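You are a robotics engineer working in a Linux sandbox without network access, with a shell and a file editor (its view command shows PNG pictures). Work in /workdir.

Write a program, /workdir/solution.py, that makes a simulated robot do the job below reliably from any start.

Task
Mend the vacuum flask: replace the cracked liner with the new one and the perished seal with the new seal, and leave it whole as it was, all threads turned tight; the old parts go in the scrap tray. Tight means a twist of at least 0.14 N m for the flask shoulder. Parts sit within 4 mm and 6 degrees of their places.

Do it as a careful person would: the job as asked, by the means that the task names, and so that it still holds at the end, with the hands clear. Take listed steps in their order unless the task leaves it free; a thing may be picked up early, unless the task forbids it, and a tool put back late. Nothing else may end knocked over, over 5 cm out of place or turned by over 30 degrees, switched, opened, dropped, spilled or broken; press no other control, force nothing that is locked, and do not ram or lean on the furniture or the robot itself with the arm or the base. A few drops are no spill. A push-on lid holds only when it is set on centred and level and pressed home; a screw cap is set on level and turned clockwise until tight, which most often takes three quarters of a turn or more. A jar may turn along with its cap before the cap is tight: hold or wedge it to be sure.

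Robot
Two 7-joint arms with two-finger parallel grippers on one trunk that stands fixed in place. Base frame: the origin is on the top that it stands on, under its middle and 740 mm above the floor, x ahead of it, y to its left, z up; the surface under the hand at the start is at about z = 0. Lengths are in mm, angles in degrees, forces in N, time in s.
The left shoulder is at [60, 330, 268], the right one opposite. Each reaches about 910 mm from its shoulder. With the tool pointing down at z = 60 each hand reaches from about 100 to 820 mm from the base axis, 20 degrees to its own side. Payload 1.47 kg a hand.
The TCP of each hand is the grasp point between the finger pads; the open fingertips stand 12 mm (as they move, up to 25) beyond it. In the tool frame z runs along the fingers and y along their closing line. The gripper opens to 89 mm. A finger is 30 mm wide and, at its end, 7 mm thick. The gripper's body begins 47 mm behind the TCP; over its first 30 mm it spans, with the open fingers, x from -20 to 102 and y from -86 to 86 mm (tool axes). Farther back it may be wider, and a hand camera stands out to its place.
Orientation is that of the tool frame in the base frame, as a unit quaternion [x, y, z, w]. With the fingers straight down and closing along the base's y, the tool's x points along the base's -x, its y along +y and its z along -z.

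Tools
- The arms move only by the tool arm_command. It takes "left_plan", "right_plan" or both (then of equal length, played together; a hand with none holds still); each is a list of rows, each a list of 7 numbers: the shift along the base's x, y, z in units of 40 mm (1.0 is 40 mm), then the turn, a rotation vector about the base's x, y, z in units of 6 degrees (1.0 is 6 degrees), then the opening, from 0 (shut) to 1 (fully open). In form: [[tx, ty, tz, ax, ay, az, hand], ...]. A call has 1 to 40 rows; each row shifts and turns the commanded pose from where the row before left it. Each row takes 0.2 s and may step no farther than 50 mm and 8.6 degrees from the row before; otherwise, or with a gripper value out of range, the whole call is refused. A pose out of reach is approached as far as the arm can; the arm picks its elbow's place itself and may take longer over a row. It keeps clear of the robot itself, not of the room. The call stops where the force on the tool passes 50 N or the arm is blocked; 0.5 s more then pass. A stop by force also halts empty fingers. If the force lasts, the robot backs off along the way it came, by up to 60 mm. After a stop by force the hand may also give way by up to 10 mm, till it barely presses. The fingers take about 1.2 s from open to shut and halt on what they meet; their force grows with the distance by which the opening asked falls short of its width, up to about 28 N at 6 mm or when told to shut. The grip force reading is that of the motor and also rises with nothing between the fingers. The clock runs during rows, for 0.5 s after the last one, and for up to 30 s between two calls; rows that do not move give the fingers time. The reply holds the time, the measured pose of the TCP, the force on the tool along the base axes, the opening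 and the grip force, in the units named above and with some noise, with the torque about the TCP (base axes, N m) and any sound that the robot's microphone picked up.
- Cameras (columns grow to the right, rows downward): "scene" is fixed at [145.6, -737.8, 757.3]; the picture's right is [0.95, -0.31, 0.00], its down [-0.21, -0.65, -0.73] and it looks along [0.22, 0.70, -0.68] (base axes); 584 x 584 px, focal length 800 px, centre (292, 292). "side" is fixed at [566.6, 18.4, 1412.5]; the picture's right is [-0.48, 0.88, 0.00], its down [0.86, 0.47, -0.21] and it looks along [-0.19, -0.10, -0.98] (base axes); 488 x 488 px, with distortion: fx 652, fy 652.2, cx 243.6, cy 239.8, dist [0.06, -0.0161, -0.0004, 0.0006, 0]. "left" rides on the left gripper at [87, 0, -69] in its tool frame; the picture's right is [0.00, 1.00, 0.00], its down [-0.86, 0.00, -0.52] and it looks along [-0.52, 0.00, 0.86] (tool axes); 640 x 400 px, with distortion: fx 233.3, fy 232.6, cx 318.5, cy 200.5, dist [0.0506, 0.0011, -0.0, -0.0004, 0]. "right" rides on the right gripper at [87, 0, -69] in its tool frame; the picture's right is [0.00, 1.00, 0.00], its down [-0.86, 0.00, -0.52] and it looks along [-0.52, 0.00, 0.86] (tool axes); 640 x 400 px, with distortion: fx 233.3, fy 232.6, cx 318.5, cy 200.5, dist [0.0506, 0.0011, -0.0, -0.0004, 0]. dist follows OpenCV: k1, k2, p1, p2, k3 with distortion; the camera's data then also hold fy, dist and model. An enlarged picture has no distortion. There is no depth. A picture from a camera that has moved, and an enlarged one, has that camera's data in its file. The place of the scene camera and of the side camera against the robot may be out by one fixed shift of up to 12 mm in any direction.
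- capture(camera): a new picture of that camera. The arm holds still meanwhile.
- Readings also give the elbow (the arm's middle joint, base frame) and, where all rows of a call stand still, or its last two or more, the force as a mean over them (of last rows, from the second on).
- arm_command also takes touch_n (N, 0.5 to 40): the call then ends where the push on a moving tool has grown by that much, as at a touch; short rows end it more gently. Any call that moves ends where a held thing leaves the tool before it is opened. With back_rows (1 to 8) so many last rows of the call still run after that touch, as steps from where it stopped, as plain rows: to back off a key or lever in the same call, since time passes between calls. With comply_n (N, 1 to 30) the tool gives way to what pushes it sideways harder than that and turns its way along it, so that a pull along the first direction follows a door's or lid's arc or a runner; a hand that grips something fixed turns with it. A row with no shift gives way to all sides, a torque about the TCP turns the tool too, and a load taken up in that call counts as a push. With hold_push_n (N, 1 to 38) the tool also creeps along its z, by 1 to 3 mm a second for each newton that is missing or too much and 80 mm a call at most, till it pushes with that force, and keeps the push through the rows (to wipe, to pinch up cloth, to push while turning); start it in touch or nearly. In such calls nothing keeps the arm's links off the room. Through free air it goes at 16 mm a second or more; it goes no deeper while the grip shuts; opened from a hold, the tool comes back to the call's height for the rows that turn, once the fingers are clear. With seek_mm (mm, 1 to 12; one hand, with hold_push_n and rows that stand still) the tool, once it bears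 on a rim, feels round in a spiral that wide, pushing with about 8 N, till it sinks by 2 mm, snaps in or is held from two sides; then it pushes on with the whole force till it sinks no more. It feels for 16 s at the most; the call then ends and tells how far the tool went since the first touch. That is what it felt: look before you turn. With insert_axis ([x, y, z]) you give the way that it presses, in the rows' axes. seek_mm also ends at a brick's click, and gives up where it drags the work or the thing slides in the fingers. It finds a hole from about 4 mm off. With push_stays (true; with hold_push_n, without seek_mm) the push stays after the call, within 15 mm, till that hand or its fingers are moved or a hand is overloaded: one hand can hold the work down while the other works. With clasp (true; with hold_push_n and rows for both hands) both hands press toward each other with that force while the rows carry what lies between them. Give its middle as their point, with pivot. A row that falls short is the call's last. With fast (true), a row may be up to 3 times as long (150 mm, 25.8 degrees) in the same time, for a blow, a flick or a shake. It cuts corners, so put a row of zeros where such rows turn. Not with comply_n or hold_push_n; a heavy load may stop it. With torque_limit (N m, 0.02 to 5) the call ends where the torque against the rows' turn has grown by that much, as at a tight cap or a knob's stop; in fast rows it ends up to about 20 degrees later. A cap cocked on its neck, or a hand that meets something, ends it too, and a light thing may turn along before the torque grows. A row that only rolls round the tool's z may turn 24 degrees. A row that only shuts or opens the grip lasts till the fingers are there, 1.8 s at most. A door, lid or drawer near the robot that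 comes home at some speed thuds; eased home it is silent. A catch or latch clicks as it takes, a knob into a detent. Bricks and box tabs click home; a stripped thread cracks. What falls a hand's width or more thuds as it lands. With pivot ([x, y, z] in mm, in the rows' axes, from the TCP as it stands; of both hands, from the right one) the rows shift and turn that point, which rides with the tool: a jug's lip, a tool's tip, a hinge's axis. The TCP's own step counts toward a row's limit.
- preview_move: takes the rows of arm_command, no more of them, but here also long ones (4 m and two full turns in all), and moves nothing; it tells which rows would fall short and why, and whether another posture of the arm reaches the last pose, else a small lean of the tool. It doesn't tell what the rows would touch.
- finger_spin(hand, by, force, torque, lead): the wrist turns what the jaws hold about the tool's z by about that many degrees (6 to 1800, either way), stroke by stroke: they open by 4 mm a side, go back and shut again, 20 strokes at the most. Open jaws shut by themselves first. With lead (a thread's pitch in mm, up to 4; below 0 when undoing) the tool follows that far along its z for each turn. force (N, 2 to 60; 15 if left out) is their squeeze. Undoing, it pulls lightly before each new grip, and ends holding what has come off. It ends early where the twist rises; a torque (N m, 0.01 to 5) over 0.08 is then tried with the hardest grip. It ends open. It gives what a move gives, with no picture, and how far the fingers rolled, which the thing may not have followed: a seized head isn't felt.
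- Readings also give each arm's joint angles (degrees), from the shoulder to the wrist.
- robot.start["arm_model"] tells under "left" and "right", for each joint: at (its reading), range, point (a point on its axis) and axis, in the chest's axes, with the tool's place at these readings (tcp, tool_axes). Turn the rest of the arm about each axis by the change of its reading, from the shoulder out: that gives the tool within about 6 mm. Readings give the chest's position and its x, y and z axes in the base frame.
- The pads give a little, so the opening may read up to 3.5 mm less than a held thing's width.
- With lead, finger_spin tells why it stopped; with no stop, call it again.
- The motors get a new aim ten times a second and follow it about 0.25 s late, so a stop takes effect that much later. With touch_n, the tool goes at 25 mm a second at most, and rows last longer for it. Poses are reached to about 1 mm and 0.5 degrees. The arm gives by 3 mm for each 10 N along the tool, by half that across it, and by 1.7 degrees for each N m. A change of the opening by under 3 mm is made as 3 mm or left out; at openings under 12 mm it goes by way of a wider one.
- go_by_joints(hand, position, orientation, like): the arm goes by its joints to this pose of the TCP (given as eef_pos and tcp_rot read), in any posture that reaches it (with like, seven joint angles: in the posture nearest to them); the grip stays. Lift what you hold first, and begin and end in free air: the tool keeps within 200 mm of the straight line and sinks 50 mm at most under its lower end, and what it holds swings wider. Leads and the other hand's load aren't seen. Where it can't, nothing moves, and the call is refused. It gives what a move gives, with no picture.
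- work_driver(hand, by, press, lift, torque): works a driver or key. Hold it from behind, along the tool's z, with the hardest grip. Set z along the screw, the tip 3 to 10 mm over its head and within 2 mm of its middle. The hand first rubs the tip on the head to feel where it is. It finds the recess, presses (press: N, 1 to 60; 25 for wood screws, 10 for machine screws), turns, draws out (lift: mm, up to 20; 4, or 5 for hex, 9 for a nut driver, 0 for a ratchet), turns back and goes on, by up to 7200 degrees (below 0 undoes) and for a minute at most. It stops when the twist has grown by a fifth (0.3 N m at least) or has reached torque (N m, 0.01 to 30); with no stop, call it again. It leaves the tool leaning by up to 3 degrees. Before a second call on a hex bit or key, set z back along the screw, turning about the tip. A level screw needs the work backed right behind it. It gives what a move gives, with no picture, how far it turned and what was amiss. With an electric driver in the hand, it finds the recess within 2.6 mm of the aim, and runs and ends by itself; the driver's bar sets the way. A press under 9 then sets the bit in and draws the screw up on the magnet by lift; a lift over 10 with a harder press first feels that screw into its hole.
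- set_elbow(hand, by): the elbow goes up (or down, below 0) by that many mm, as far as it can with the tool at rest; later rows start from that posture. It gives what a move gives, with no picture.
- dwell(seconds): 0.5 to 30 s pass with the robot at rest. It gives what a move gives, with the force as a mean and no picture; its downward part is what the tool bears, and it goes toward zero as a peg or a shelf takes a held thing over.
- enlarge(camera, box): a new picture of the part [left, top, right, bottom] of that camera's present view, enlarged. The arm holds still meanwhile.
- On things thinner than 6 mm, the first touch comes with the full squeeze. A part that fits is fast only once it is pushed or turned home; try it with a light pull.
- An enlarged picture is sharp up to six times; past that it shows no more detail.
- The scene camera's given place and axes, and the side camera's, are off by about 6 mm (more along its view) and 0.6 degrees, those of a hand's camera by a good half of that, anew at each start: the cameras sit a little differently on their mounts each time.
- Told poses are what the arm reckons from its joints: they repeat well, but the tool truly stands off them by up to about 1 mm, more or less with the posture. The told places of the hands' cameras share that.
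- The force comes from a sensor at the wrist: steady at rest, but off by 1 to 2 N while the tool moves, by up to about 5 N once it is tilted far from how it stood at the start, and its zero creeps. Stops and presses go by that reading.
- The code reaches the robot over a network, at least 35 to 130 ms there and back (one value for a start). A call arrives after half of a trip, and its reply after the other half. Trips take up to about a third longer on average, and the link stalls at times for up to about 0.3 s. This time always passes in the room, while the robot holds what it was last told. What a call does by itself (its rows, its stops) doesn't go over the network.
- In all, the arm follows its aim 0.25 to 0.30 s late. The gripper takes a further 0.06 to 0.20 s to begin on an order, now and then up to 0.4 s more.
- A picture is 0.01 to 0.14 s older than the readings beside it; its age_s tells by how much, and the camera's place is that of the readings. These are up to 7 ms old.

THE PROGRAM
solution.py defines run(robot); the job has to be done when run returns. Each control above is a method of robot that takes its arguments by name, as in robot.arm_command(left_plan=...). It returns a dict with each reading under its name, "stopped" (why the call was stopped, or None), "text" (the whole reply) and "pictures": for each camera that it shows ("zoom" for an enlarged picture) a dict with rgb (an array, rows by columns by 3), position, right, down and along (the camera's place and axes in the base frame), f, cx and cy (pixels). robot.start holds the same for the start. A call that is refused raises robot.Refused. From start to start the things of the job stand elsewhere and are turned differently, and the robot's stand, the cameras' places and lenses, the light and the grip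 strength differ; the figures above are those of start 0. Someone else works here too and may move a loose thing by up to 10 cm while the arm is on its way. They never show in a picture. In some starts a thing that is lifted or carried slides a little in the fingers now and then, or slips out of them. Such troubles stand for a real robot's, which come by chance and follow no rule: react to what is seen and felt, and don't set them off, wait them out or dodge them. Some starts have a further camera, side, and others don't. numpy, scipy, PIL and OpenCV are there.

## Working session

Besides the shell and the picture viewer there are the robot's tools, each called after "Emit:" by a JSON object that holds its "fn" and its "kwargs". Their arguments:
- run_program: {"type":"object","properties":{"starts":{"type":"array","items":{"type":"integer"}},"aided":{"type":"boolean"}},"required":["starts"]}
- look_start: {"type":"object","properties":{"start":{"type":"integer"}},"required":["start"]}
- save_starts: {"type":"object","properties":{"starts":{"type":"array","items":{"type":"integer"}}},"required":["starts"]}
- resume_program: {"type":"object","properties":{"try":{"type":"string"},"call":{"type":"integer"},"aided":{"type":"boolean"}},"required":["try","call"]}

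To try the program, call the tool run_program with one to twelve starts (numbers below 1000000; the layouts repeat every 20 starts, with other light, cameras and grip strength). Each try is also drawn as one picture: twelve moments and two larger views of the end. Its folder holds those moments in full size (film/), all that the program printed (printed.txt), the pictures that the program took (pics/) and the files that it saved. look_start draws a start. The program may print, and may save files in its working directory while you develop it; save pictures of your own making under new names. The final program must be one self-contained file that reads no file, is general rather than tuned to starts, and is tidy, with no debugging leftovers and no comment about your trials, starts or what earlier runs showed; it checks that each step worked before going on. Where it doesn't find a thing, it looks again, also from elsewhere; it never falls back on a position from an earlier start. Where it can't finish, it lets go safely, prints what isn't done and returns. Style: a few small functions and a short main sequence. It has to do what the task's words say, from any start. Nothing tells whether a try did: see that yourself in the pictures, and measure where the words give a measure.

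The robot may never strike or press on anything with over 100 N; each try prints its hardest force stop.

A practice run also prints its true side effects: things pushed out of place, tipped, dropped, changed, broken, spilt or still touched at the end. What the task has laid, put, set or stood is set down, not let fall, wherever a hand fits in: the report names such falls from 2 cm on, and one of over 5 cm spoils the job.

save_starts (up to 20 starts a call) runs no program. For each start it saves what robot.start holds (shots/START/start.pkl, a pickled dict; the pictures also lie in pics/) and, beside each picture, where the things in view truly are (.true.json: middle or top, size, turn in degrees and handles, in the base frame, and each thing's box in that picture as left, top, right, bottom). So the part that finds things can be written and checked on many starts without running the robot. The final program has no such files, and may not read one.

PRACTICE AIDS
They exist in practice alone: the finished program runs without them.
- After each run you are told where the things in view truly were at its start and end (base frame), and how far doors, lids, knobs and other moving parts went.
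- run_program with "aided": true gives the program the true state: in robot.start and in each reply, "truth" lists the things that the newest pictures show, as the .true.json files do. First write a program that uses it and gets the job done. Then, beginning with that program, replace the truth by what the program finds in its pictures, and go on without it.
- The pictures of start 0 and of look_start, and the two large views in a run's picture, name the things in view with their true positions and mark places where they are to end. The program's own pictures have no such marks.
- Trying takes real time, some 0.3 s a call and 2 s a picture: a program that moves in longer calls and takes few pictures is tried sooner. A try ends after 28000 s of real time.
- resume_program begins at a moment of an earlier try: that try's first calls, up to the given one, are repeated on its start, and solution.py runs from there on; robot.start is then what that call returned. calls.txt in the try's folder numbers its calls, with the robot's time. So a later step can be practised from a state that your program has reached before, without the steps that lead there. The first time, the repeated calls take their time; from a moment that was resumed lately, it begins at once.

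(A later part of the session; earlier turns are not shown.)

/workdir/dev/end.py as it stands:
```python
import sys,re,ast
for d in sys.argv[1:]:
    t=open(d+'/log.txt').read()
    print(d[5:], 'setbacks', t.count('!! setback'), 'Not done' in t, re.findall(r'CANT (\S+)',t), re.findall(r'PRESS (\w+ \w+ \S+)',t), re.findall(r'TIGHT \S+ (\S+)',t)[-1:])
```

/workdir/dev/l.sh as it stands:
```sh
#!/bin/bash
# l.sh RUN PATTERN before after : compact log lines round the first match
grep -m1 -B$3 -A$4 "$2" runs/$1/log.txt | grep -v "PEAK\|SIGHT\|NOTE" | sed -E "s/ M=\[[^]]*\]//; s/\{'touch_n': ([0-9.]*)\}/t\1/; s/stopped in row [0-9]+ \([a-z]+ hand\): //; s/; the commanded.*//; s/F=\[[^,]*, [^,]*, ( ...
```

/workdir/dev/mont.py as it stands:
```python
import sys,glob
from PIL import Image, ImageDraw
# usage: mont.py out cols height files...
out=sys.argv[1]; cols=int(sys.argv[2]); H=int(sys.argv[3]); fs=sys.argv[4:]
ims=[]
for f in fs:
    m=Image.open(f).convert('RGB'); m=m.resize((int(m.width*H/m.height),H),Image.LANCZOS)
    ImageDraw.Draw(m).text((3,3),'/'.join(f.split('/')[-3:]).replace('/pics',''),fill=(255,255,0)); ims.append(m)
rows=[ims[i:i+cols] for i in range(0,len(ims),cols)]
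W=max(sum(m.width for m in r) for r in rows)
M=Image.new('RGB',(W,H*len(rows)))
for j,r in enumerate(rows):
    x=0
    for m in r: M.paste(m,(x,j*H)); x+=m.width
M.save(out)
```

Emit:
{"fn": "run_program", "kwargs": {"starts": [40,41,42,43,44,45,46,47,48,49,50,51], "aided": true}}

```text
start 40: the program ran to its end; ended at 781 s after 369 calls; force stops 0; side effects: none; picture: runs/066_start40/film.png
truly, at the start (base frame, mm): flask body middle [357.0, -155.0, 68.0], turned -68.0 degrees; new liner middle [419.0, -347.0, 96.0], turned -122.0 degrees; new seal middle [169.0, -246.0, 6.0], turned 30.0 degrees; flask cover middle [348.0, -131.0, 207.0], turned -68.0 degrees; flask shoulder middle [348.0, -131.0, 166.0], turned -68.0 degrees; scrap tray top [383.0, 150.0, 4.0], turned 90.0 degrees; scrap tray middle [383.0, 150.0, 18.0], turned -90.0 degrees; flask leaflet middle [637.0, 68.0, 133.0], turned -84.0 degrees
truly, at the end (base frame, mm): flask body middle [372.0, -137.0, 68.0], turned -36.0 degrees; new liner middle [350.0, -122.0, 103.0], turned -80.0 degrees; new seal middle [351.0, -122.0, 192.0], turned 99.0 degrees; flask cover middle [352.0, -122.0, 207.0], turned -60.0 degrees; flask shoulder middle [351.0, -122.0, 166.0], turned 9.0 degrees; cracked liner middle [341.0, 155.0, 97.0], turned -17.0 degrees; scrap tray top [383.0, 150.0, 4.0], turned 90.0 degrees; liner carton middle [419.0, -347.0, 25.0], turned -122.0 degrees

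start 41: the program ran to its end; ended at 762 s after 379 calls; force stops 0; side effects: none; picture: runs/066_start41/film.png
truly, at the start (base frame, mm): flask body middle [233.0, -90.0, 68.0], turned -86.0 degrees; new liner middle [427.0, -298.0, 96.0], turned -123.0 degrees; new seal middle [451.0, -11.0, 6.0], turned 118.0 degrees; flask cover middle [231.0, -64.0, 207.0], turned -86.0 degrees; flask shoulder middle [231.0, -64.0, 166.0], turned -86.0 degrees; scrap tray top [383.0, 250.0, 4.0], turned 90.0 degrees; flask leaflet middle [642.0, 250.0, 133.0], turned -98.0 degrees; scrap tray middle [383.0, 250.0, 18.0], turned -90.0 degrees
truly, at the end (base frame, mm): flask body middle [247.0, -82.0, 68.0], turned -68.0 degrees; new liner middle [238.0, -59.0, 103.0], turned -75.0 degrees; new seal middle [238.0, -59.0, 192.0], turned 106.0 degrees; pouring ring middle [238.0, -59.0, 211.0], turned -24.0 degrees; cork stopper middle [238.0, -60.0, 207.0], turned -20.0 degrees; flask cover middle [238.0, -58.0, 207.0], turned -86.0 degrees; flask shoulder middle [238.0, -58.0, 166.0], turned -25.0 degrees; cracked liner middle [346.0, 255.0, 97.0], turned -7.0 degrees; perished seal middle [435.0, 255.0, 10.0], turned 53.0 degrees; scrap tray top [383.0, 250.0, 4.0], turned 90.0 degrees
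!! setback fit_the_liner the right hand was held up on its way (stopped in row 5 (right hand): the held thing left the tool; the commanded pose is now the measured one)
!! setback put_the_cover_on the right hand was held up on its way (stopped in row 10 (right hand): the held thing left the tool; the commanded pose is now the measured one)

start 42: the program ran to its end; ended at 791 s after 389 calls; force stops 0; side effects: none; picture: runs/066_start42/film.png
truly, at the start (base frame, mm): flask body middle [181.0, 50.0, 68.0], turned -130.0 degrees; new liner middle [327.0, -299.0, 96.0], turned -99.0 degrees; new seal middle [323.0, 84.0, 6.0], turned 155.0 degrees; flask cover middle [198.0, 70.0, 207.0], turned -130.0 degrees; flask shoulder middle [198.0, 70.0, 166.0], turned -130.0 degrees; scrap tray top [283.0, 250.0, 4.0], turned 90.0 degrees; scrap tray middle [283.0, 250.0, 18.0], turned -90.0 degrees; flask leaflet middle [518.0, 139.0, 133.0], turned -91.0 degrees
truly, at the end (base frame, mm): flask body middle [186.0, 56.0, 68.0], turned -119.0 degrees; new liner middle [199.0, 79.0, 103.0], turned -45.0 degrees; new seal middle [199.0, 79.0, 192.0], turned 75.0 degrees; flask cover middle [198.0, 79.0, 207.0], turned -130.0 degrees; flask shoulder middle [198.0, 78.0, 166.0], turned -84.0 degrees; cracked liner middle [247.0, 255.0, 97.0], turned -73.0 degrees; perished seal middle [331.0, 249.0, 10.0], turned -111.0 degrees; scrap tray top [283.0, 250.0, 4.0], turned 90.0 degrees

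start 43: the program ran to its end; ended at 765 s after 374 calls; force stops 0; side effects: none; picture: runs/066_start43/film.png
truly, at the start (base frame, mm): flask body middle [324.0, -156.0, 68.0], turned -90.0 degrees; new liner middle [389.0, -311.0, 96.0], turned -119.0 degrees; new seal middle [534.0, -229.0, 6.0], turned 177.0 degrees; flask cover middle [324.0, -131.0, 207.0], turned -90.0 degrees; flask shoulder middle [324.0, -131.0, 166.0], turned -90.0 degrees; scrap tray top [383.0, 150.0, 4.0], turned 90.0 degrees; liner carton middle [389.0, -311.0, 25.0], turned -119.0 degrees
truly, at the end (base frame, mm): flask body middle [339.0, -147.0, 68.0], turned -81.0 degrees; new liner middle [336.0, -122.0, 103.0], turned -88.0 degrees; new seal middle [336.0, -122.0, 192.0], turned 131.0 degrees; flask cover middle [336.0, -122.0, 207.0], turned -84.0 degrees; flask shoulder middle [336.0, -122.0, 166.0], turned -41.0 degrees; cracked liner middle [345.0, 155.0, 97.0], turned -52.0 degrees; perished seal middle [436.0, 155.0, 10.0], turned 22.0 degrees; scrap tray top [383.0, 150.0, 4.0], turned 90.0 degrees; liner carton middle [389.0, -311.0, 25.0], turned -119.0 degrees

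start 44: the program ran to its end; ended at 962 s after 473 calls; force stops 0; side effects: none; picture: runs/066_start44/film.png
truly, at the start (base frame, mm): flask body middle [282.0, 94.0, 68.0], turned -149.0 degrees; new liner middle [475.0, -156.0, 96.0], turned -82.0 degrees; new seal middle [188.0, -211.0, 6.0], turned -66.0 degrees; flask cover middle [304.0, 108.0, 207.0], turned -149.0 degrees; flask shoulder middle [304.0, 108.0, 166.0], turned -149.0 degrees; scrap tray top [333.0, 300.0, 4.0], turned 90.0 degrees; flask leaflet middle [587.0, 203.0, 133.0], turned -93.0 degrees; scrap tray middle [333.0, 300.0, 18.0], turned -90.0 degrees
truly, at the end (base frame, mm): flask body middle [289.0, 94.0, 68.0], turned -144.0 degrees; new liner middle [310.0, 107.0, 103.0], turned -54.0 degrees; new seal middle [310.0, 108.0, 192.0], turned -54.0 degrees; pouring ring middle [309.0, 109.0, 211.0], turned -104.0 degrees; cork stopper middle [310.0, 108.0, 207.0], turned -88.0 degrees; flask cover middle [310.0, 108.0, 207.0], turned -150.0 degrees; flask shoulder middle [310.0, 108.0, 166.0], turned -104.0 degrees; cracked liner middle [295.0, 299.0, 97.0], turned -104.0 degrees; perished seal middle [385.0, 302.0, 10.0], turned -155.0 degrees; scrap tray top [333.0, 300.0, 4.0], turned 90.0 degrees
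!! setback fit_the_seal the new seal has been moved
!! setback fit_the_seal the right hand was held up on its way (stopped in row 2 (right hand): the held thing left the tool; the commanded pose is now the measured one)

start 45: the program ran to its end; ended at 876 s after 433 calls; force stops 0; side effects: none; picture: runs/066_start45/film.png
truly, at the start (base frame, mm): flask body middle [118.0, -40.0, 68.0], turned -96.0 degrees; new liner middle [255.0, -245.0, 96.0], turned -117.0 degrees; new seal middle [370.0, -31.0, 6.0], turned -67.0 degrees; flask cover middle [121.0, -15.0, 207.0], turned -96.0 degrees; flask shoulder middle [121.0, -15.0, 166.0], turned -96.0 degrees; scrap tray top [283.0, 250.0, 4.0], turned 90.0 degrees; flask leaflet middle [543.0, 111.0, 133.0], turned -95.0 degrees; scrap tray middle [283.0, 250.0, 18.0], turned -90.0 degrees; liner carton middle [255.0, -245.0, 25.0], turned -117.0 degrees
truly, at the end (base frame, mm): flask body middle [121.0, -29.0, 68.0], turned -91.0 degrees; new liner middle [123.0, -3.0, 103.0], turned -120.0 degrees; new seal middle [122.0, -3.0, 192.0], turned 20.0 degrees; flask cover middle [122.0, -3.0, 207.0], turned -146.0 degrees; flask shoulder middle [122.0, -3.0, 166.0], turned 18.0 degrees; cracked liner middle [247.0, 256.0, 97.0], turned -59.0 degrees; perished seal middle [330.0, 251.0, 10.0], turned -102.0 degrees; scrap tray top [283.0, 250.0, 4.0], turned 90.0 degrees; liner carton middle [255.0, -245.0, 25.0], turned -117.0 degrees
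!! setback put_the_cover_on the flask cover has been moved

start 46: the program ran to its end; ended at 685 s after 355 calls; force stops 0; side effects: none; picture: runs/066_start46/film.png
truly, at the start (base frame, mm): flask body middle [232.0, 93.0, 68.0], turned -106.0 degrees; new liner middle [332.0, -186.0, 96.0], turned -92.0 degrees; new seal middle [325.0, -58.0, 6.0], turned 18.0 degrees; flask cover middle [239.0, 117.0, 207.0], turned -106.0 degrees; flask shoulder middle [239.0, 117.0, 166.0], turned -106.0 degrees; scrap tray top [333.0, 350.0, 4.0], turned 90.0 degrees
truly, at the end (base frame, mm): flask body middle [239.0, 94.0, 68.0], turned -90.0 degrees; new liner middle [241.0, 119.0, 103.0], turned -51.0 degrees; new seal middle [241.0, 118.0, 192.0], turned 26.0 degrees; pouring ring middle [525.0, -110.0, 88.0], turned 145.0 degrees; cork stopper middle [525.0, -110.0, 84.0], turned 145.0 degrees; flask cover middle [445.0, 10.0, 36.0], turned -166.0 degrees; flask shoulder middle [525.0, -110.0, 43.0], turned 145.0 degrees; cracked liner middle [296.0, 357.0, 97.0], turned -31.0 degrees; perished seal middle [385.0, 353.0, 10.0], turned 5.0 degrees; scrap tray top [333.0, 350.0, 4.0], turned 90.0 degrees; liner carton middle [332.0, -186.0, 25.0], turned -92.0 degrees; spares carton middle [633.0, -380.0, 60.0], turned -86.0 degrees
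!! setback screw_the_shoulder_on the flask shoulder has been moved
!! setback screw_the_shoulder_on the flask shoulder has been moved
!! setback screw_the_shoulder_on the flask shoulder has been moved
!! setback screw_the_shoulder_on the flask shoulder has been moved
!! setback screw_the_shoulder_on the flask shoulder has been moved
!! setback screw_the_shoulder_on the flask shoulder has been moved
!! setback screw_the_shoulder_on the flask shoulder has been moved
!! setback screw_the_shoulder_on the flask shoulder has been moved
Not done: screw the shoulder on, put the cover on. Reason: the flask shoulder has been moved.

start 47: the program ran to its end; ended at 851 s after 426 calls; force stops 0; side effects: none; picture: runs/066_start47/film.png
truly, at the start (base frame, mm): flask body middle [258.0, -64.0, 68.0], turned -69.0 degrees; new liner middle [497.0, -381.0, 96.0], turned -103.0 degrees; new seal middle [424.0, -229.0, 6.0], turned 75.0 degrees; flask cover middle [249.0, -40.0, 207.0], turned -69.0 degrees; flask shoulder middle [249.0, -40.0, 166.0], turned -69.0 degrees; scrap tray top [383.0, 150.0, 4.0], turned 90.0 degrees; scrap tray middle [383.0, 150.0, 18.0], turned -90.0 degrees; flask leaflet middle [634.0, -16.0, 133.0], turned -83.0 degrees; liner carton middle [497.0, -381.0, 25.0], turned -103.0 degrees
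truly, at the end (base frame, mm): flask body middle [233.0, -39.0, 68.0], turned -135.0 degrees; new liner middle [251.0, -20.0, 103.0], turned -54.0 degrees; new seal middle [251.0, -21.0, 192.0], turned 95.0 degrees; flask cover middle [251.0, -20.0, 207.0], turned -84.0 degrees; flask shoulder middle [251.0, -21.0, 166.0], turned 117.0 degrees; cracked liner middle [344.0, 154.0, 97.0], turned -115.0 degrees; perished seal middle [435.0, 154.0, 10.0], turned -37.0 degrees; scrap tray top [383.0, 150.0, 4.0], turned 90.0 degrees
!! setback unscrew_the_shoulder the right hand was held up on its way (stopped in row 6 (right hand): the held thing left the tool; the commanded pose is now the measured one)
!! setback put_the_cover_on the flask cover has been moved

start 48: the program ran to its end; ended at 681 s after 342 calls; force stops 0; side effects: none; picture: runs/066_start48/film.png
truly, at the start (base frame, mm): flask body middle [356.0, 4.0, 68.0], turned -145.0 degrees; new liner middle [368.0, -280.0, 96.0], turned -68.0 degrees; new seal middle [426.0, -170.0, 6.0], turned -54.0 degrees; flask cover middle [377.0, 18.0, 207.0], turned -145.0 degrees; flask shoulder middle [377.0, 18.0, 166.0], turned -145.0 degrees; scrap tray top [383.0, 250.0, 4.0], turned 90.0 degrees; liner carton middle [368.0, -280.0, 25.0], turned -68.0 degrees; flask leaflet middle [642.0, 92.0, 133.0], turned -89.0 degrees
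truly, at the end (base frame, mm): flask body middle [360.0, 6.0, 68.0], turned -139.0 degrees; new liner middle [378.0, 23.0, 103.0], turned -35.0 degrees; new seal middle [379.0, 23.0, 192.0], turned 27.0 degrees; flask cover middle [379.0, 23.0, 207.0], turned -155.0 degrees; flask shoulder middle [379.0, 23.0, 166.0], turned -90.0 degrees; cracked liner middle [344.0, 255.0, 97.0], turned -105.0 degrees; perished seal middle [435.0, 257.0, 10.0], turned 139.0 degrees; scrap tray top [383.0, 250.0, 4.0], turned 90.0 degrees; liner carton middle [368.0, -280.0, 25.0], turned -68.0 degrees

start 49: the program ran to its end; ended at 732 s after 342 calls; force stops 0; side effects: none; picture: runs/066_start49/film.png
truly, at the start (base frame, mm): flask body middle [431.0, 71.0, 68.0], turned -90.0 degrees; new liner middle [518.0, -179.0, 96.0], turned -114.0 degrees; new seal middle [406.0, -49.0, 6.0], turned 46.0 degrees; flask cover middle [431.0, 96.0, 207.0], turned -90.0 degrees; flask shoulder middle [431.0, 96.0, 166.0], turned -90.0 degrees; scrap tray top [383.0, 350.0, 4.0], turned 90.0 degrees
truly, at the end (base frame, mm): flask body middle [430.0, 75.0, 68.0], turned -90.0 degrees; new liner middle [429.0, 101.0, 103.0], turned -4.0 degrees; new seal middle [429.0, 101.0, 192.0], turned 146.0 degrees; flask cover middle [429.0, 101.0, 207.0], turned -170.0 degrees; flask shoulder middle [429.0, 101.0, 166.0], turned -43.0 degrees; cracked liner middle [345.0, 354.0, 97.0], turned 62.0 degrees; perished seal middle [435.0, 354.0, 10.0], turned 97.0 degrees; scrap tray top [383.0, 350.0, 4.0], turned 90.0 degrees; flask leaflet middle [632.0, 181.0, 133.0], turned -90.0 degrees; liner carton middle [518.0, -179.0, 25.0], turned -114.0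 degrees

start 50: the program ran to its end; ended at 765 s after 365 calls; force stops 0; side effects: none; picture: runs/066_start50/film.png
truly, at the start (base frame, mm): flask body middle [315.0, 77.0, 68.0], turned -48.0 degrees; new liner middle [474.0, -163.0, 96.0], turned -120.0 degrees; new seal middle [476.0, 109.0, 6.0], turned -42.0 degrees; flask cover middle [298.0, 96.0, 207.0], turned -48.0 degrees; flask shoulder middle [298.0, 96.0, 166.0], turned -48.0 degrees; scrap tray top [383.0, 350.0, 4.0], turned 90.0 degrees; scrap tray middle [383.0, 350.0, 18.0], turned -90.0 degrees; liner carton middle [474.0, -163.0, 25.0], turned -120.0 degrees
truly, at the end (base frame, mm): flask body middle [316.0, 85.0, 68.0], turned -39.0 degrees; new liner middle [296.0, 102.0, 103.0], turned -86.0 degrees; new seal middle [296.0, 101.0, 192.0], turned -53.0 degrees; flask cover middle [297.0, 101.0, 207.0], turned 60.0 degrees; flask shoulder middle [297.0, 101.0, 166.0], turned 4.0 degrees; cracked liner middle [344.0, 354.0, 97.0], turned 18.0 degrees; perished seal middle [429.0, 355.0, 10.0], turned -43.0 degrees; scrap tray top [383.0, 350.0, 4.0], turned 90.0 degrees
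!! setback put_the_cover_on the flask cover has been moved

start 51: the program ran to its end; ended at 731 s after 372 calls; force stops 0; side effects: none; picture: runs/066_start51/film.png
truly, at the start (base frame, mm): flask body middle [385.0, -224.0, 68.0], turned -94.0 degrees; new liner middle [519.0, -374.0, 96.0], turned -52.0 degrees; new seal middle [393.0, -413.0, 6.0], turned -67.0 degrees; flask cover middle [387.0, -198.0, 207.0], turned -94.0 degrees; flask shoulder middle [387.0, -198.0, 166.0], turned -94.0 degrees; scrap tray top [383.0, 150.0, 4.0], turned 90.0 degrees
truly, at the end (base frame, mm): flask body middle [399.0, -221.0, 68.0], turned -88.0 degrees; new liner middle [400.0, -196.0, 103.0], turned -141.0 degrees; new seal middle [399.0, -196.0, 192.0], turned -4.0 degrees; flask cover middle [398.0, -196.0, 207.0], turned -97.0 degrees; flask shoulder middle [398.0, -196.0, 166.0], turned -60.0 degrees; cracked liner middle [345.0, 155.0, 97.0], turned -41.0 degrees; perished seal middle [436.0, 154.0, 10.0], turned -53.0 degrees; scrap tray top [383.0, 150.0, 4.0], turned 90.0 degrees; liner carton middle [519.0, -374.0, 25.0], turned -52.0 degrees
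```

```bash
cd /workdir; python3 dev/end.py runs/066_*; grep -h "THERE" runs/066_*/log.txt | awk '{print $2,$3,$4,$5}' | sort | uniq -c | awk '$4<0.95' ; for x in 41 44 47; do grep -B3 -A0 "^ *[0-9].*left the tool" runs/066_start$x/log.txt | grep -v "NOTE\|PEAK\|THERE" | sed -E "s/ M=\[[^]]*\]//; s/ j=\[[^]]*\]//; s/F=\[[^]]*\]//; s/; the commanded.*//" | cut -c1-130 | grep -B3 "w=[0-9]\.[0-9] .*STOP"; done; grep "T flask body\|STEP\|setback\|UNSCR\|SCREW\|TIGHT" runs/066_start47/log.txt | cut -c1-120; ls runs/066_start46/pics | tail -8; grep -n "capture straddle" runs/066_start46/log.txt | tail -2
```

```text
066_start40 setbacks 0 False ['0.19'] ['new seal 0.1', 'flask shoulder 0.6', 'flask cover 0.2'] ['0.28']
066_start41 setbacks 2 False ['0.2'] ['new seal 0.6', 'flask shoulder 0.8', 'flask cover 0.5'] ['0.32']
066_start42 setbacks 0 False ['0.46'] ['new seal 0.4', 'flask shoulder 0.8', 'flask cover 0.4'] ['0.32']
066_start43 setbacks 0 False ['1.48', '1.46', '1.28', '0.3'] ['new seal -0.1', 'flask shoulder 0.1', 'flask cover -0.1'] ['0.3']
066_start44 setbacks 2 False ['0.11'] ['new seal 0.5', 'flask shoulder 0.7', 'flask cover 0.4'] ['0.25']
066_start45 setbacks 1 False ['1.38', '1.27', '0.43'] ['new seal 0.5', 'flask shoulder 1.2', 'flask cover 0.4'] ['0.32']
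066_start46 setbacks 8 True ['1.38', '0.15'] ['new seal 0.9'] []
066_start47 setbacks 2 False ['0.18'] ['new seal 0.8', 'flask shoulder 1.4', 'flask cover 0.8'] ['0.28']
066_start48 setbacks 0 False ['0.35'] ['new seal 0.6', 'flask shoulder 0.8', 'flask cover 0.4'] ['0.25']
066_start49 setbacks 0 False ['0.19'] ['new seal 0.6', 'flask shoulder 1.0', 'flask cover 0.5'] ['0.25']
066_start50 setbacks 1 False ['0.2'] ['new seal 0.9', 'flask shoulder 0.9', 'flask cover 0.7'] ['0.28']
066_start51 setbacks 0 False ['1.13', '1.09', '1.12', '0.32'] ['new seal 0.8', 'flask shoulder 1.0', 'flask cover 0.8'] ['0.3']
      1 flask cover 0.08 0.81
      1 flask cover 0.09 0.73
      1 flask cover 0.18 0.46
      2 flask shoulder 0.59 0.44
      1 flask shoulder 0.6 0.44
      1 flask shoulder 0.61 0.43
      3 flask shoulder 0.61 0.44
      1 flask shoulder 0.62 0.44
      1 flask shoulder 0.86 0.42
      1 new seal 0.07 0.81
 166  338.1 r 9 {'touch_n': 3.0} p=[426.7, -297.0, 182.5] h=10  w=58.1 g=0.1
 167  339.8 r 3  p=[426.7, -297.0, 182.7] h=10  w=35.4 g=27.5
 168  341.8 r 7  p=[426.9, -296.9, 198.3] h=10  w=35.4 g=27.3
 169  343.4 r 7  p=[426.7, -296.6, 306.9] h=10  w=0.0 g=20.6 STOP stopped in row 5 (right hand): the held thing left the tool
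 285  565.8 r 3  p=[392.9, -312.6, 25.8] h=90  w=20.9 g=27.0
 286  567.8 r 7  p=[392.7, -312.4, 40.8] h=90  w=20.9 g=27.0
 287  570.8 r 12  p=[392.7, -312.6, 300.3] h=90  w=38.5 g=23.3
 288  571.8 r 12  p=[379.4, -245.8, 299.7] h=85  w=0.0 g=19.9 STOP stopped in row 2 (right hand): the held thing left the tool
      T flask body [258.0, -64.0, 68.0] yaw -69.0 tilt 0 [0.0, 135.0]
STEP find_the_parts
STEP take_the_cover_off
STEP unscrew_the_shoulder
   UNSCREW 751.6300231492046 stopped in row 22 (right hand): the torque grew by the amount asked; the commanded pose is 
!! setback unscrew_the_shoulder the right hand was held up on its way (stopped in row 6 (right hand): the held thing lef
      T flask body [268.0, -52.0, 68.0] yaw -43.0 tilt 0 [0.0, 135.0]
   UNSCREW 261.4780561797173 stopped in row 7 (right hand): the torque grew by the amount asked; the commanded pose is n
   UNSCREW 276.8530403139714 stopped in row 8 (right hand): the torque grew by the amount asked; the commanded pose is n
   UNSCREW 294.2466428587701 stopped in row 8 (right hand): the torque grew by the amount asked; the commanded pose is n
      T flask body [242.0, -51.0, 68.0] yaw -114.0 tilt 0 [0.0, 135.0]
STEP scrap_the_seal
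STEP scrap_the_liner
STEP fit_the_liner
   SIGHT flask body [251.7, -26.19] 
   SIGHT flask body [251.78, -25.79] 
STEP fit_the_seal
STEP screw_the_shoulder_on
   SCREW 260.0 [253.5 -19.1 202. ] 0.01 None
   SCREW 520.0 [253.2 -19.3 199.2] 0.04 None
   SCREW 731.4515783443587 [251.5 -20.3 196.7] 0.01 stopped in row 25 (right hand): the torque grew by the amount asked;
   TIGHT 128.0 0.09 28.75
   TIGHT 126.0 0.15 26.47
   TIGHT 124.0 0.16 27.3
   TIGHT 122.0 0.2 27.63
   TIGHT 120.0 0.2 27.53
   TIGHT 118.0 0.22 27.21
   TIGHT 116.0 0.18 27.26
   TIGHT 114.0 0.28 26.35
STEP put_the_cover_on
      T flask body [232.0, -39.0, 68.0] yaw -135.0 tilt 0 [0.0, 135.0]
!! setback put_the_cover_on the flask cover has been moved
385_right.json
385_right.png
393_zoom.json
393_zoom.png
395_zoom.json
395_zoom.png
398_right.json
398_right.png
507: 340 r capture straddle:flask shoulder
526: 352 r capture straddle:flask shoulder
```

```bash
cd /workdir && W=150 dev/l.sh 066_start47 "UNSCREW 751" 3 62 | cut -c1-125 | grep -v "enlarge\|LOCATED" | sed -E 's/ j=\[.*\]//' ; python3 dev/mont.py /tmp/m.png 2 400 runs/066_start46/pics/398_right.png runs/066_start46/pics/395_zoom.png
```

```text
61 r 22 {'hold_push_n': 16,'torque_limit': 0.08} p=[250.3,-35.1,203.2] h=159 F0.0 w=51.3 g=27.5 
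62 r 8 {'hold_push_n': 1} p=[250.3,-35.1,203.2] h=159 F0.88 w=51.3 g=26.8
63 r 6  p=[250.5,-34.9,210.7] h=159 F-1.05 w=51.3 g=26.9
UNSCREW 751.6300231492046 the torque grew by the amount asked
64 r 3  p=[250.5,-35.0,210.7] h=159 F-1.11 w=51.3 g=26.7
65 r 7  p=[250.2,-34.7,225.5] h=159 F-0.83 w=51.3 g=26.3
66 r 6  p=[250.0,-35.2,302.6] h=159 F-0.4 w=22.8 g=1.4 STOP the held thing left the tool
!! setback unscrew_the_shoulder the right hand was held up on its way (the held thing left the tool
67 r 1  p=[250.2,-35.0,302.6] h=159 F0.0 w=0.0 g=18.4
68 r 3  p=[250.2,-35.0,302.5] h=159 F-0.05 w=16.1 g=0.0
69 r 3  p=[250.2,-35.0,302.5] h=159 F0.1 w=16.1 g=0.0
70 r 17  p=[339.9,-200.3,430.7] h=25 F0.0 w=16.1 g=0.1
71 r go_by_joints  p=[339.7,-200.2,430.5] h=25 F0.1 w=16.1 g=0.1
72 r 15  p=[317.7,-96.2,337.7] h=140 F0.3 w=16.1 g=0.1
T flask body [268.0,-52.0,68.0] yaw -43.0 tilt 0 [0.0,135.0]
T pouring ring [249.0,-34.0,217.0] yaw -27.0 tilt 0 [207.0,227.0]
T cork stopper [249.0,-34.0,213.0] yaw -11.0 tilt 0 [184.0,242.0]
T flask shoulder [250.0,-35.0,172.0] yaw -30.0 tilt 0 [129.0,215.0]
74 r 23  p=[181.3,22.9,337.5] h=-40 F0.2 w=16.1 g=0.1
75 r go_by_joints  p=[181.3,24.2,336.9] h=-40 F0.2 w=16.1 g=0.1
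77 r 13  p=[249.0,-33.8,299.8] h=60 F-0.1 w=72.9 g=0.0
78 r 3  p=[249.6,-34.1,265.7] h=60 F0.0 w=72.9 g=0.2
79 r 15 t3.0 p=[249.6,-33.7,197.1] h=60 F0.0 w=72.9 g=0.1
80 r 3  p=[249.6,-33.7,197.1] h=60 F0.05 w=62.8 g=0.0
81 r 2  p=[249.5,-33.3,198.3] h=60 F-0.3 w=62.8 g=0.1
82 r 17  p=[249.4,-33.5,197.9] h=-73 F0.3 w=62.8 g=0.1
83 r 3  p=[249.2,-33.3,200.1] h=-73 F2.98 w=51.5 g=26.7
84 r 29 {'hold_push_n': 32} p=[251.8,-28.0,200.2] h=-38 F32.6 w=51.5 g=27.0
85 r 20 {'hold_push_n': 16,'torque_limit': 0.08} p=[250.2,-31.5,199.9] h=-173 F16.2 w=51.5 g=26.3 j=[90,-24,-30,142,-14,60,-1
86 r 8 {'hold_push_n': 1} p=[249.2,-33.5,200.0] h=-173 F2.65 w=51.5 g=26.4
87 r 3  p=[249.4,-33.6,199.1] h=-173 F0.27 w=62.3 g=0.1
88 r 2  p=[249.0,-33.7,200.2] h=-173 F0.3 w=62.3 g=0.1
89 r 32  p=[248.9,-33.7,199.8] h=-73 F-0.3 w=62.3 g=0.1
90 r 3  p=[248.7,-33.7,200.1] h=-73 F0.37 w=50.8 g=27.4
91 r 22 {'hold_push_n': 16,'torque_limit': 0.08} p=[250.2,-31.6,200.2] h=-71 F1.1 w=50.8 g=26.6 ST
92 r 8 {'hold_push_n': 1} p=[250.2,-31.5,200.2] h=-71 F1.28 w=50.8 g=26.9
93 r 6  p=[249.9,-31.7,207.8] h=-71 F-4.4 w=50.8 g=27.3
UNSCREW 261.4780561797173 the torque grew by the amount asked
94 r 6 t4.5 p=[250.3,-31.6,200.3] h=-71 F-2.6 w=50.8 g=27.5 STOP the force on the tool changed by 
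95 r 3  p=[250.3,-31.6,200.2] h=-71 F-0.33 w=63.2 g=0.0
96 r 3  p=[250.3,-31.6,200.2] h=-71 F0.2 w=63.2 g=0.0
97 r 2  p=[250.3,-31.5,200.2] h=-72 F0.2 w=63.2 g=0.2
98 r 3  p=[250.4,-31.5,200.3] h=-72 F0.18 w=50.8 g=27.6
99 r 22 {'hold_push_n': 16,'torque_limit': 0.08} p=[251.6,-29.3,200.5] h=-57 F1.2 w=50.8 g=27.3 ST
100 r 8 {'hold_push_n': 1} p=[251.6,-29.3,200.5] h=-57 F0.92 w=50.8 g=27.7
101 r 6  p=[251.6,-29.1,208.1] h=-57 F-4.61 w=50.8 g=27.1
UNSCREW 276.8530403139714 the torque grew by the amount asked
102 r 6 t4.5 p=[252.1,-29.3,200.1] h=-57 F-2.7 w=50.8 g=27.6 STOP the force on the tool changed by
103 r 3  p=[252.1,-29.3,200.1] h=-57 F-0.38 w=62.8 g=0.1
104 r 3  p=[252.0,-29.2,200.0] h=-57 F0.1 w=62.8 g=0.0
105 r 3  p=[251.1,-29.1,200.7] h=-72 F0.1 w=62.8 g=0.1
106 r 3  p=[251.5,-29.0,200.9] h=-72 F0.15 w=51.5 g=27.6
107 r 22 {'hold_push_n': 16,'torque_limit': 0.08} p=[252.5,-26.9,200.7] h=-55 F0.9 w=51.5 g=27.2 S
108 r 8 {'hold_push_n': 1} p=[252.7,-26.8,200.7] h=-55 F0.92 w=51.5 g=27.3
109 r 6  p=[252.5,-26.6,208.4] h=-55 F-0.99 w=51.5 g=26.9
UNSCREW 294.2466428587701 the torque grew by the amount asked
110 r 3  p=[252.5,-26.6,208.4] h=-55 F-1.03 w=51.5 g=27.1
111 r 7  p=[252.4,-26.9,223.3] h=-55 F-0.76 w=51.5 g=27.3
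```

View /tmp/m.png

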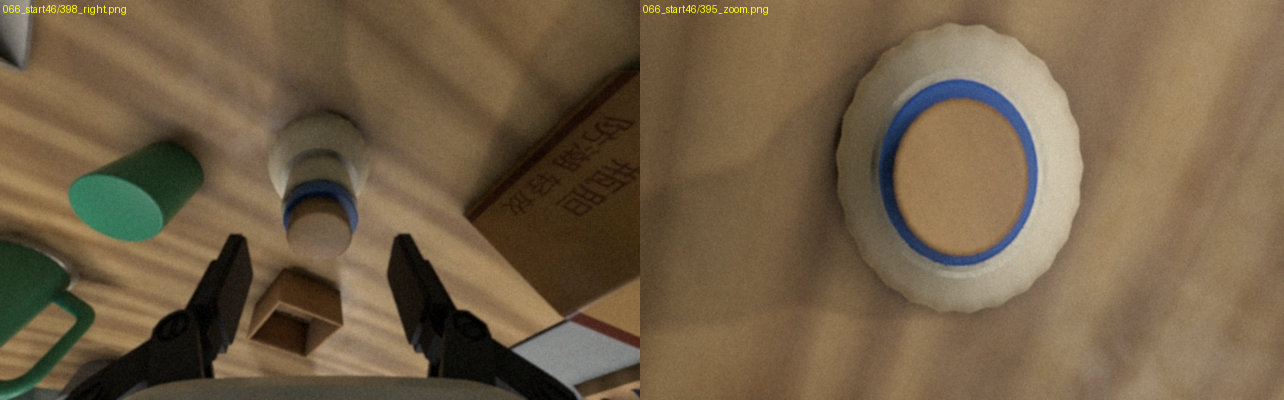

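```bash
cd /workdir && for s in 40 41 43 46 50; do echo "$s: $(grep 'T flask body\|STEP' runs/066_start$s/log.txt | sed -E 's/.*yaw (\S+) .*/\1/; s/STEP (...).*_(\w+)/\1_\2/' | tr '\n' ' ')"; done; grep "hold_push" runs/066_start40/log.txt | sed -E 's/ j=\[.*\]//; s/\{.hold_push_n.: ([0-9]*).*\}/P\1/' | cut -c1-130 | head -22; cat runs/0[56]*/log.txt | grep THERE | awk '$4<0.93{print $2,$3,$4,$5}' | sort | awk '{printf "%s:%s/%s ", $2,$3,$4}'
```

```text
40: -68.0 fin_parts tak_off uns_shoulder -50.0 scr_seal scr_liner fit_liner    SIGHT flask body [348.04, -130.08]     SIGHT flask body [348.74, -129.37]  fit_seal scr_on put_on -47.0 -36.0 
41: -86.0 fin_parts tak_off uns_shoulder -68.0 scr_seal scr_liner fit_liner    SIGHT flask body [233.86, -61.95]     SIGHT flask body [233.47, -62.05]  fit_seal scr_on put_on -74.0 -68.0 
43: -90.0 fin_parts tak_off uns_shoulder -72.0 scr_seal scr_liner fit_liner    SIGHT flask body [326.89, -130.61]     SIGHT flask body [327.64, -129.52]  fit_seal scr_on put_on -83.0 -81.0 
46: -106.0 fin_parts tak_off uns_shoulder -91.0 scr_seal scr_liner fit_liner    SIGHT flask body [238.42, 118.83]     SIGHT flask body [238.6, 119.33]  fit_seal scr_on 
50: -48.0 fin_parts tak_off uns_shoulder -32.0 scr_seal scr_liner fit_liner    SIGHT flask body [295.98, 97.47]     SIGHT flask body [297.59, 97.06]  fit_seal scr_on put_on -44.0 -39.0 
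  47  104.2 r 29 P32 p=[350.6, -128.7, 193.3] h=-60 F=[-5.2, -4.6, 32.7] M=[-0.3, 0.63, -0.08] w=51.2 g=27.1
  48  108.8 r 20 P16 p=[351.0, -127.8, 195.8] h=164 F=[3.1, 1.5, 16.5] M=[-0.21, 0.13, -0.03] w=51.2 g=26.8
  49  111.0 r 8 P1 p=[347.1, -130.3, 195.6] h=165 F=[1.87, 0.93, 3.63] M=[-0.03, -0.04, 0.0] w=51.2 g=27.0
  54  128.8 r 22 P16 p=[348.9, -128.7, 199.5] h=164 F=[-1.5, -0.3, 16.8] M=[-0.26, 0.17, -0.04] w=51.2 g=27.1
  55  131.0 r 8 P1 p=[346.6, -130.5, 199.4] h=164 F=[1.22, 1.36, 3.27] M=[0.02, -0.15, 0.01] w=51.2 g=27.0
  60  147.6 r 22 P16 p=[349.0, -130.0, 202.6] h=127 F=[-0.5, -0.4, 1.2] M=[-0.03, -0.02, -0.01] w=50.8 g=26.7 STOP stopped in row 
  61  149.8 r 8 P1 p=[349.1, -130.0, 202.6] h=127 F=[-0.5, -0.57, 1.03] M=[0.01, -0.01, -0.01] w=50.8 g=26.6
 293  608.4 r 3 P8 p=[348.8, -127.5, 214.1] h=166 F=[0.94, 0.15, 6.64] M=[-0.19, 0.2, 0.01] w=50.4 g=27.3
 295  615.6 r 27 P16 p=[351.1, -124.4, 211.0] h=-95 F=[-1.1, 2.6, 13.8] M=[0.15, 0.23, 0.0] w=50.4 g=27.8
 296  617.8 r 8 P1 p=[349.5, -127.0, 211.2] h=-95 F=[0.13, 2.0, 1.88] M=[0.05, -0.07, 0.0] w=50.4 g=27.5
 301  635.4 r 27 P16 p=[351.8, -124.9, 207.0] h=-95 F=[-3.6, 1.1, 15.8] M=[0.01, 0.05, 0.0] w=51.7 g=27.4
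 302  637.6 r 8 P1 p=[349.9, -127.2, 207.1] h=-95 F=[0.53, 1.57, 3.03] M=[0.04, -0.25, 0.0] w=51.7 g=27.3
 307  653.9 r 27 P16 p=[351.2, -125.3, 204.3] h=-20 F=[-1.1, -0.4, 1.1] M=[-0.05, 0.03, 0.0] w=50.8 g=26.7 STOP stopped in row 23 
 308  656.6 r 11 P28 p=[354.6, -122.9, 193.6] h=-22 F=[-4.1, -4.5, 28.8] M=[-0.45, 0.26, 0.17] w=50.4 g=27.2
 310  660.8 r 11 P28 p=[354.9, -122.6, 193.6] h=-24 F=[-3.3, -2.4, 28.3] M=[-0.39, 0.38, 0.21] w=50.4 g=26.5
 312  664.8 r 11 P28 p=[355.1, -122.4, 193.6] h=-26 F=[-3.8, -1.5, 28.5] M=[-0.43, 0.4, 0.22] w=50.4 g=26.7
 314  668.8 r 11 P28 p=[355.6, -122.4, 193.4] h=-28 F=[-3.6, -1.4, 28.5] M=[-0.42, 0.41, 0.22] w=50.4 g=26.5
 316  672.9 r 11 P28 p=[355.8, -122.3, 193.4] h=-30 F=[-2.6, -1.8, 28.2] M=[-0.48, 0.44, 0.24] w=50.4 g=26.8
 318  676.9 r 11 P28 p=[355.8, -122.0, 193.6] h=-32 F=[-2.5, -2.1, 28.4] M=[-0.43, 0.49, 0.24] w=50.4 g=26.8
 320  680.9 r 11 P28 p=[356.0, -121.8, 193.6] h=-34 F=[-2.2, -2.4, 28.4] M=[-0.43, 0.46, 0.23] w=50.4 g=27.0
 322  684.9 r 11 P28 p=[356.1, -121.9, 193.6] h=-36 F=[0.9, -0.5, 27.1] M=[-0.45, 0.46, 0.42] w=50.4 g=26.5
 324  688.3 r 8 P1 p=[351.4, -124.7, 193.9] h=-36 F=[1.82, 1.07, 4.71] M=[0.02, -0.04, 0.0] w=50.4 g=25.8
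cover:0.08/0.81 cover:0.09/0.73 cover:0.18/0.46 shoulder:0.59/0.44 shoulder:0.59/0.44 shoulder:0.6/0.44 shoulder:0.61/0.43 shoulder:0.61/0.44 shoulder:0.61/0.44 shoulder:0.61/0.44 shoulder:0.62/0.44 shoulder:0.86/0.42 shoulder:0.9/0.39 seal:0.07/0.81 seal:0.08/0.81 seal:0.09/0.81 seal:0.09/0.85 seal:0.1/0.63 seal:0.13/0.33 seal:0.13/0.78 seal:0.23/0.27 seal:0.37/0.12 seal:0.38/0.13 seal:0.39/0.11 seal:0.4/0.13 seal:0.41/0.12 seal:0.44/0.12 seal:0.47/0.23 seal:0.49/0.12 seal:0.58/0.21 seal:0.63/0.23 seal:0.63/0.23 seal:0.91/0.22 
```

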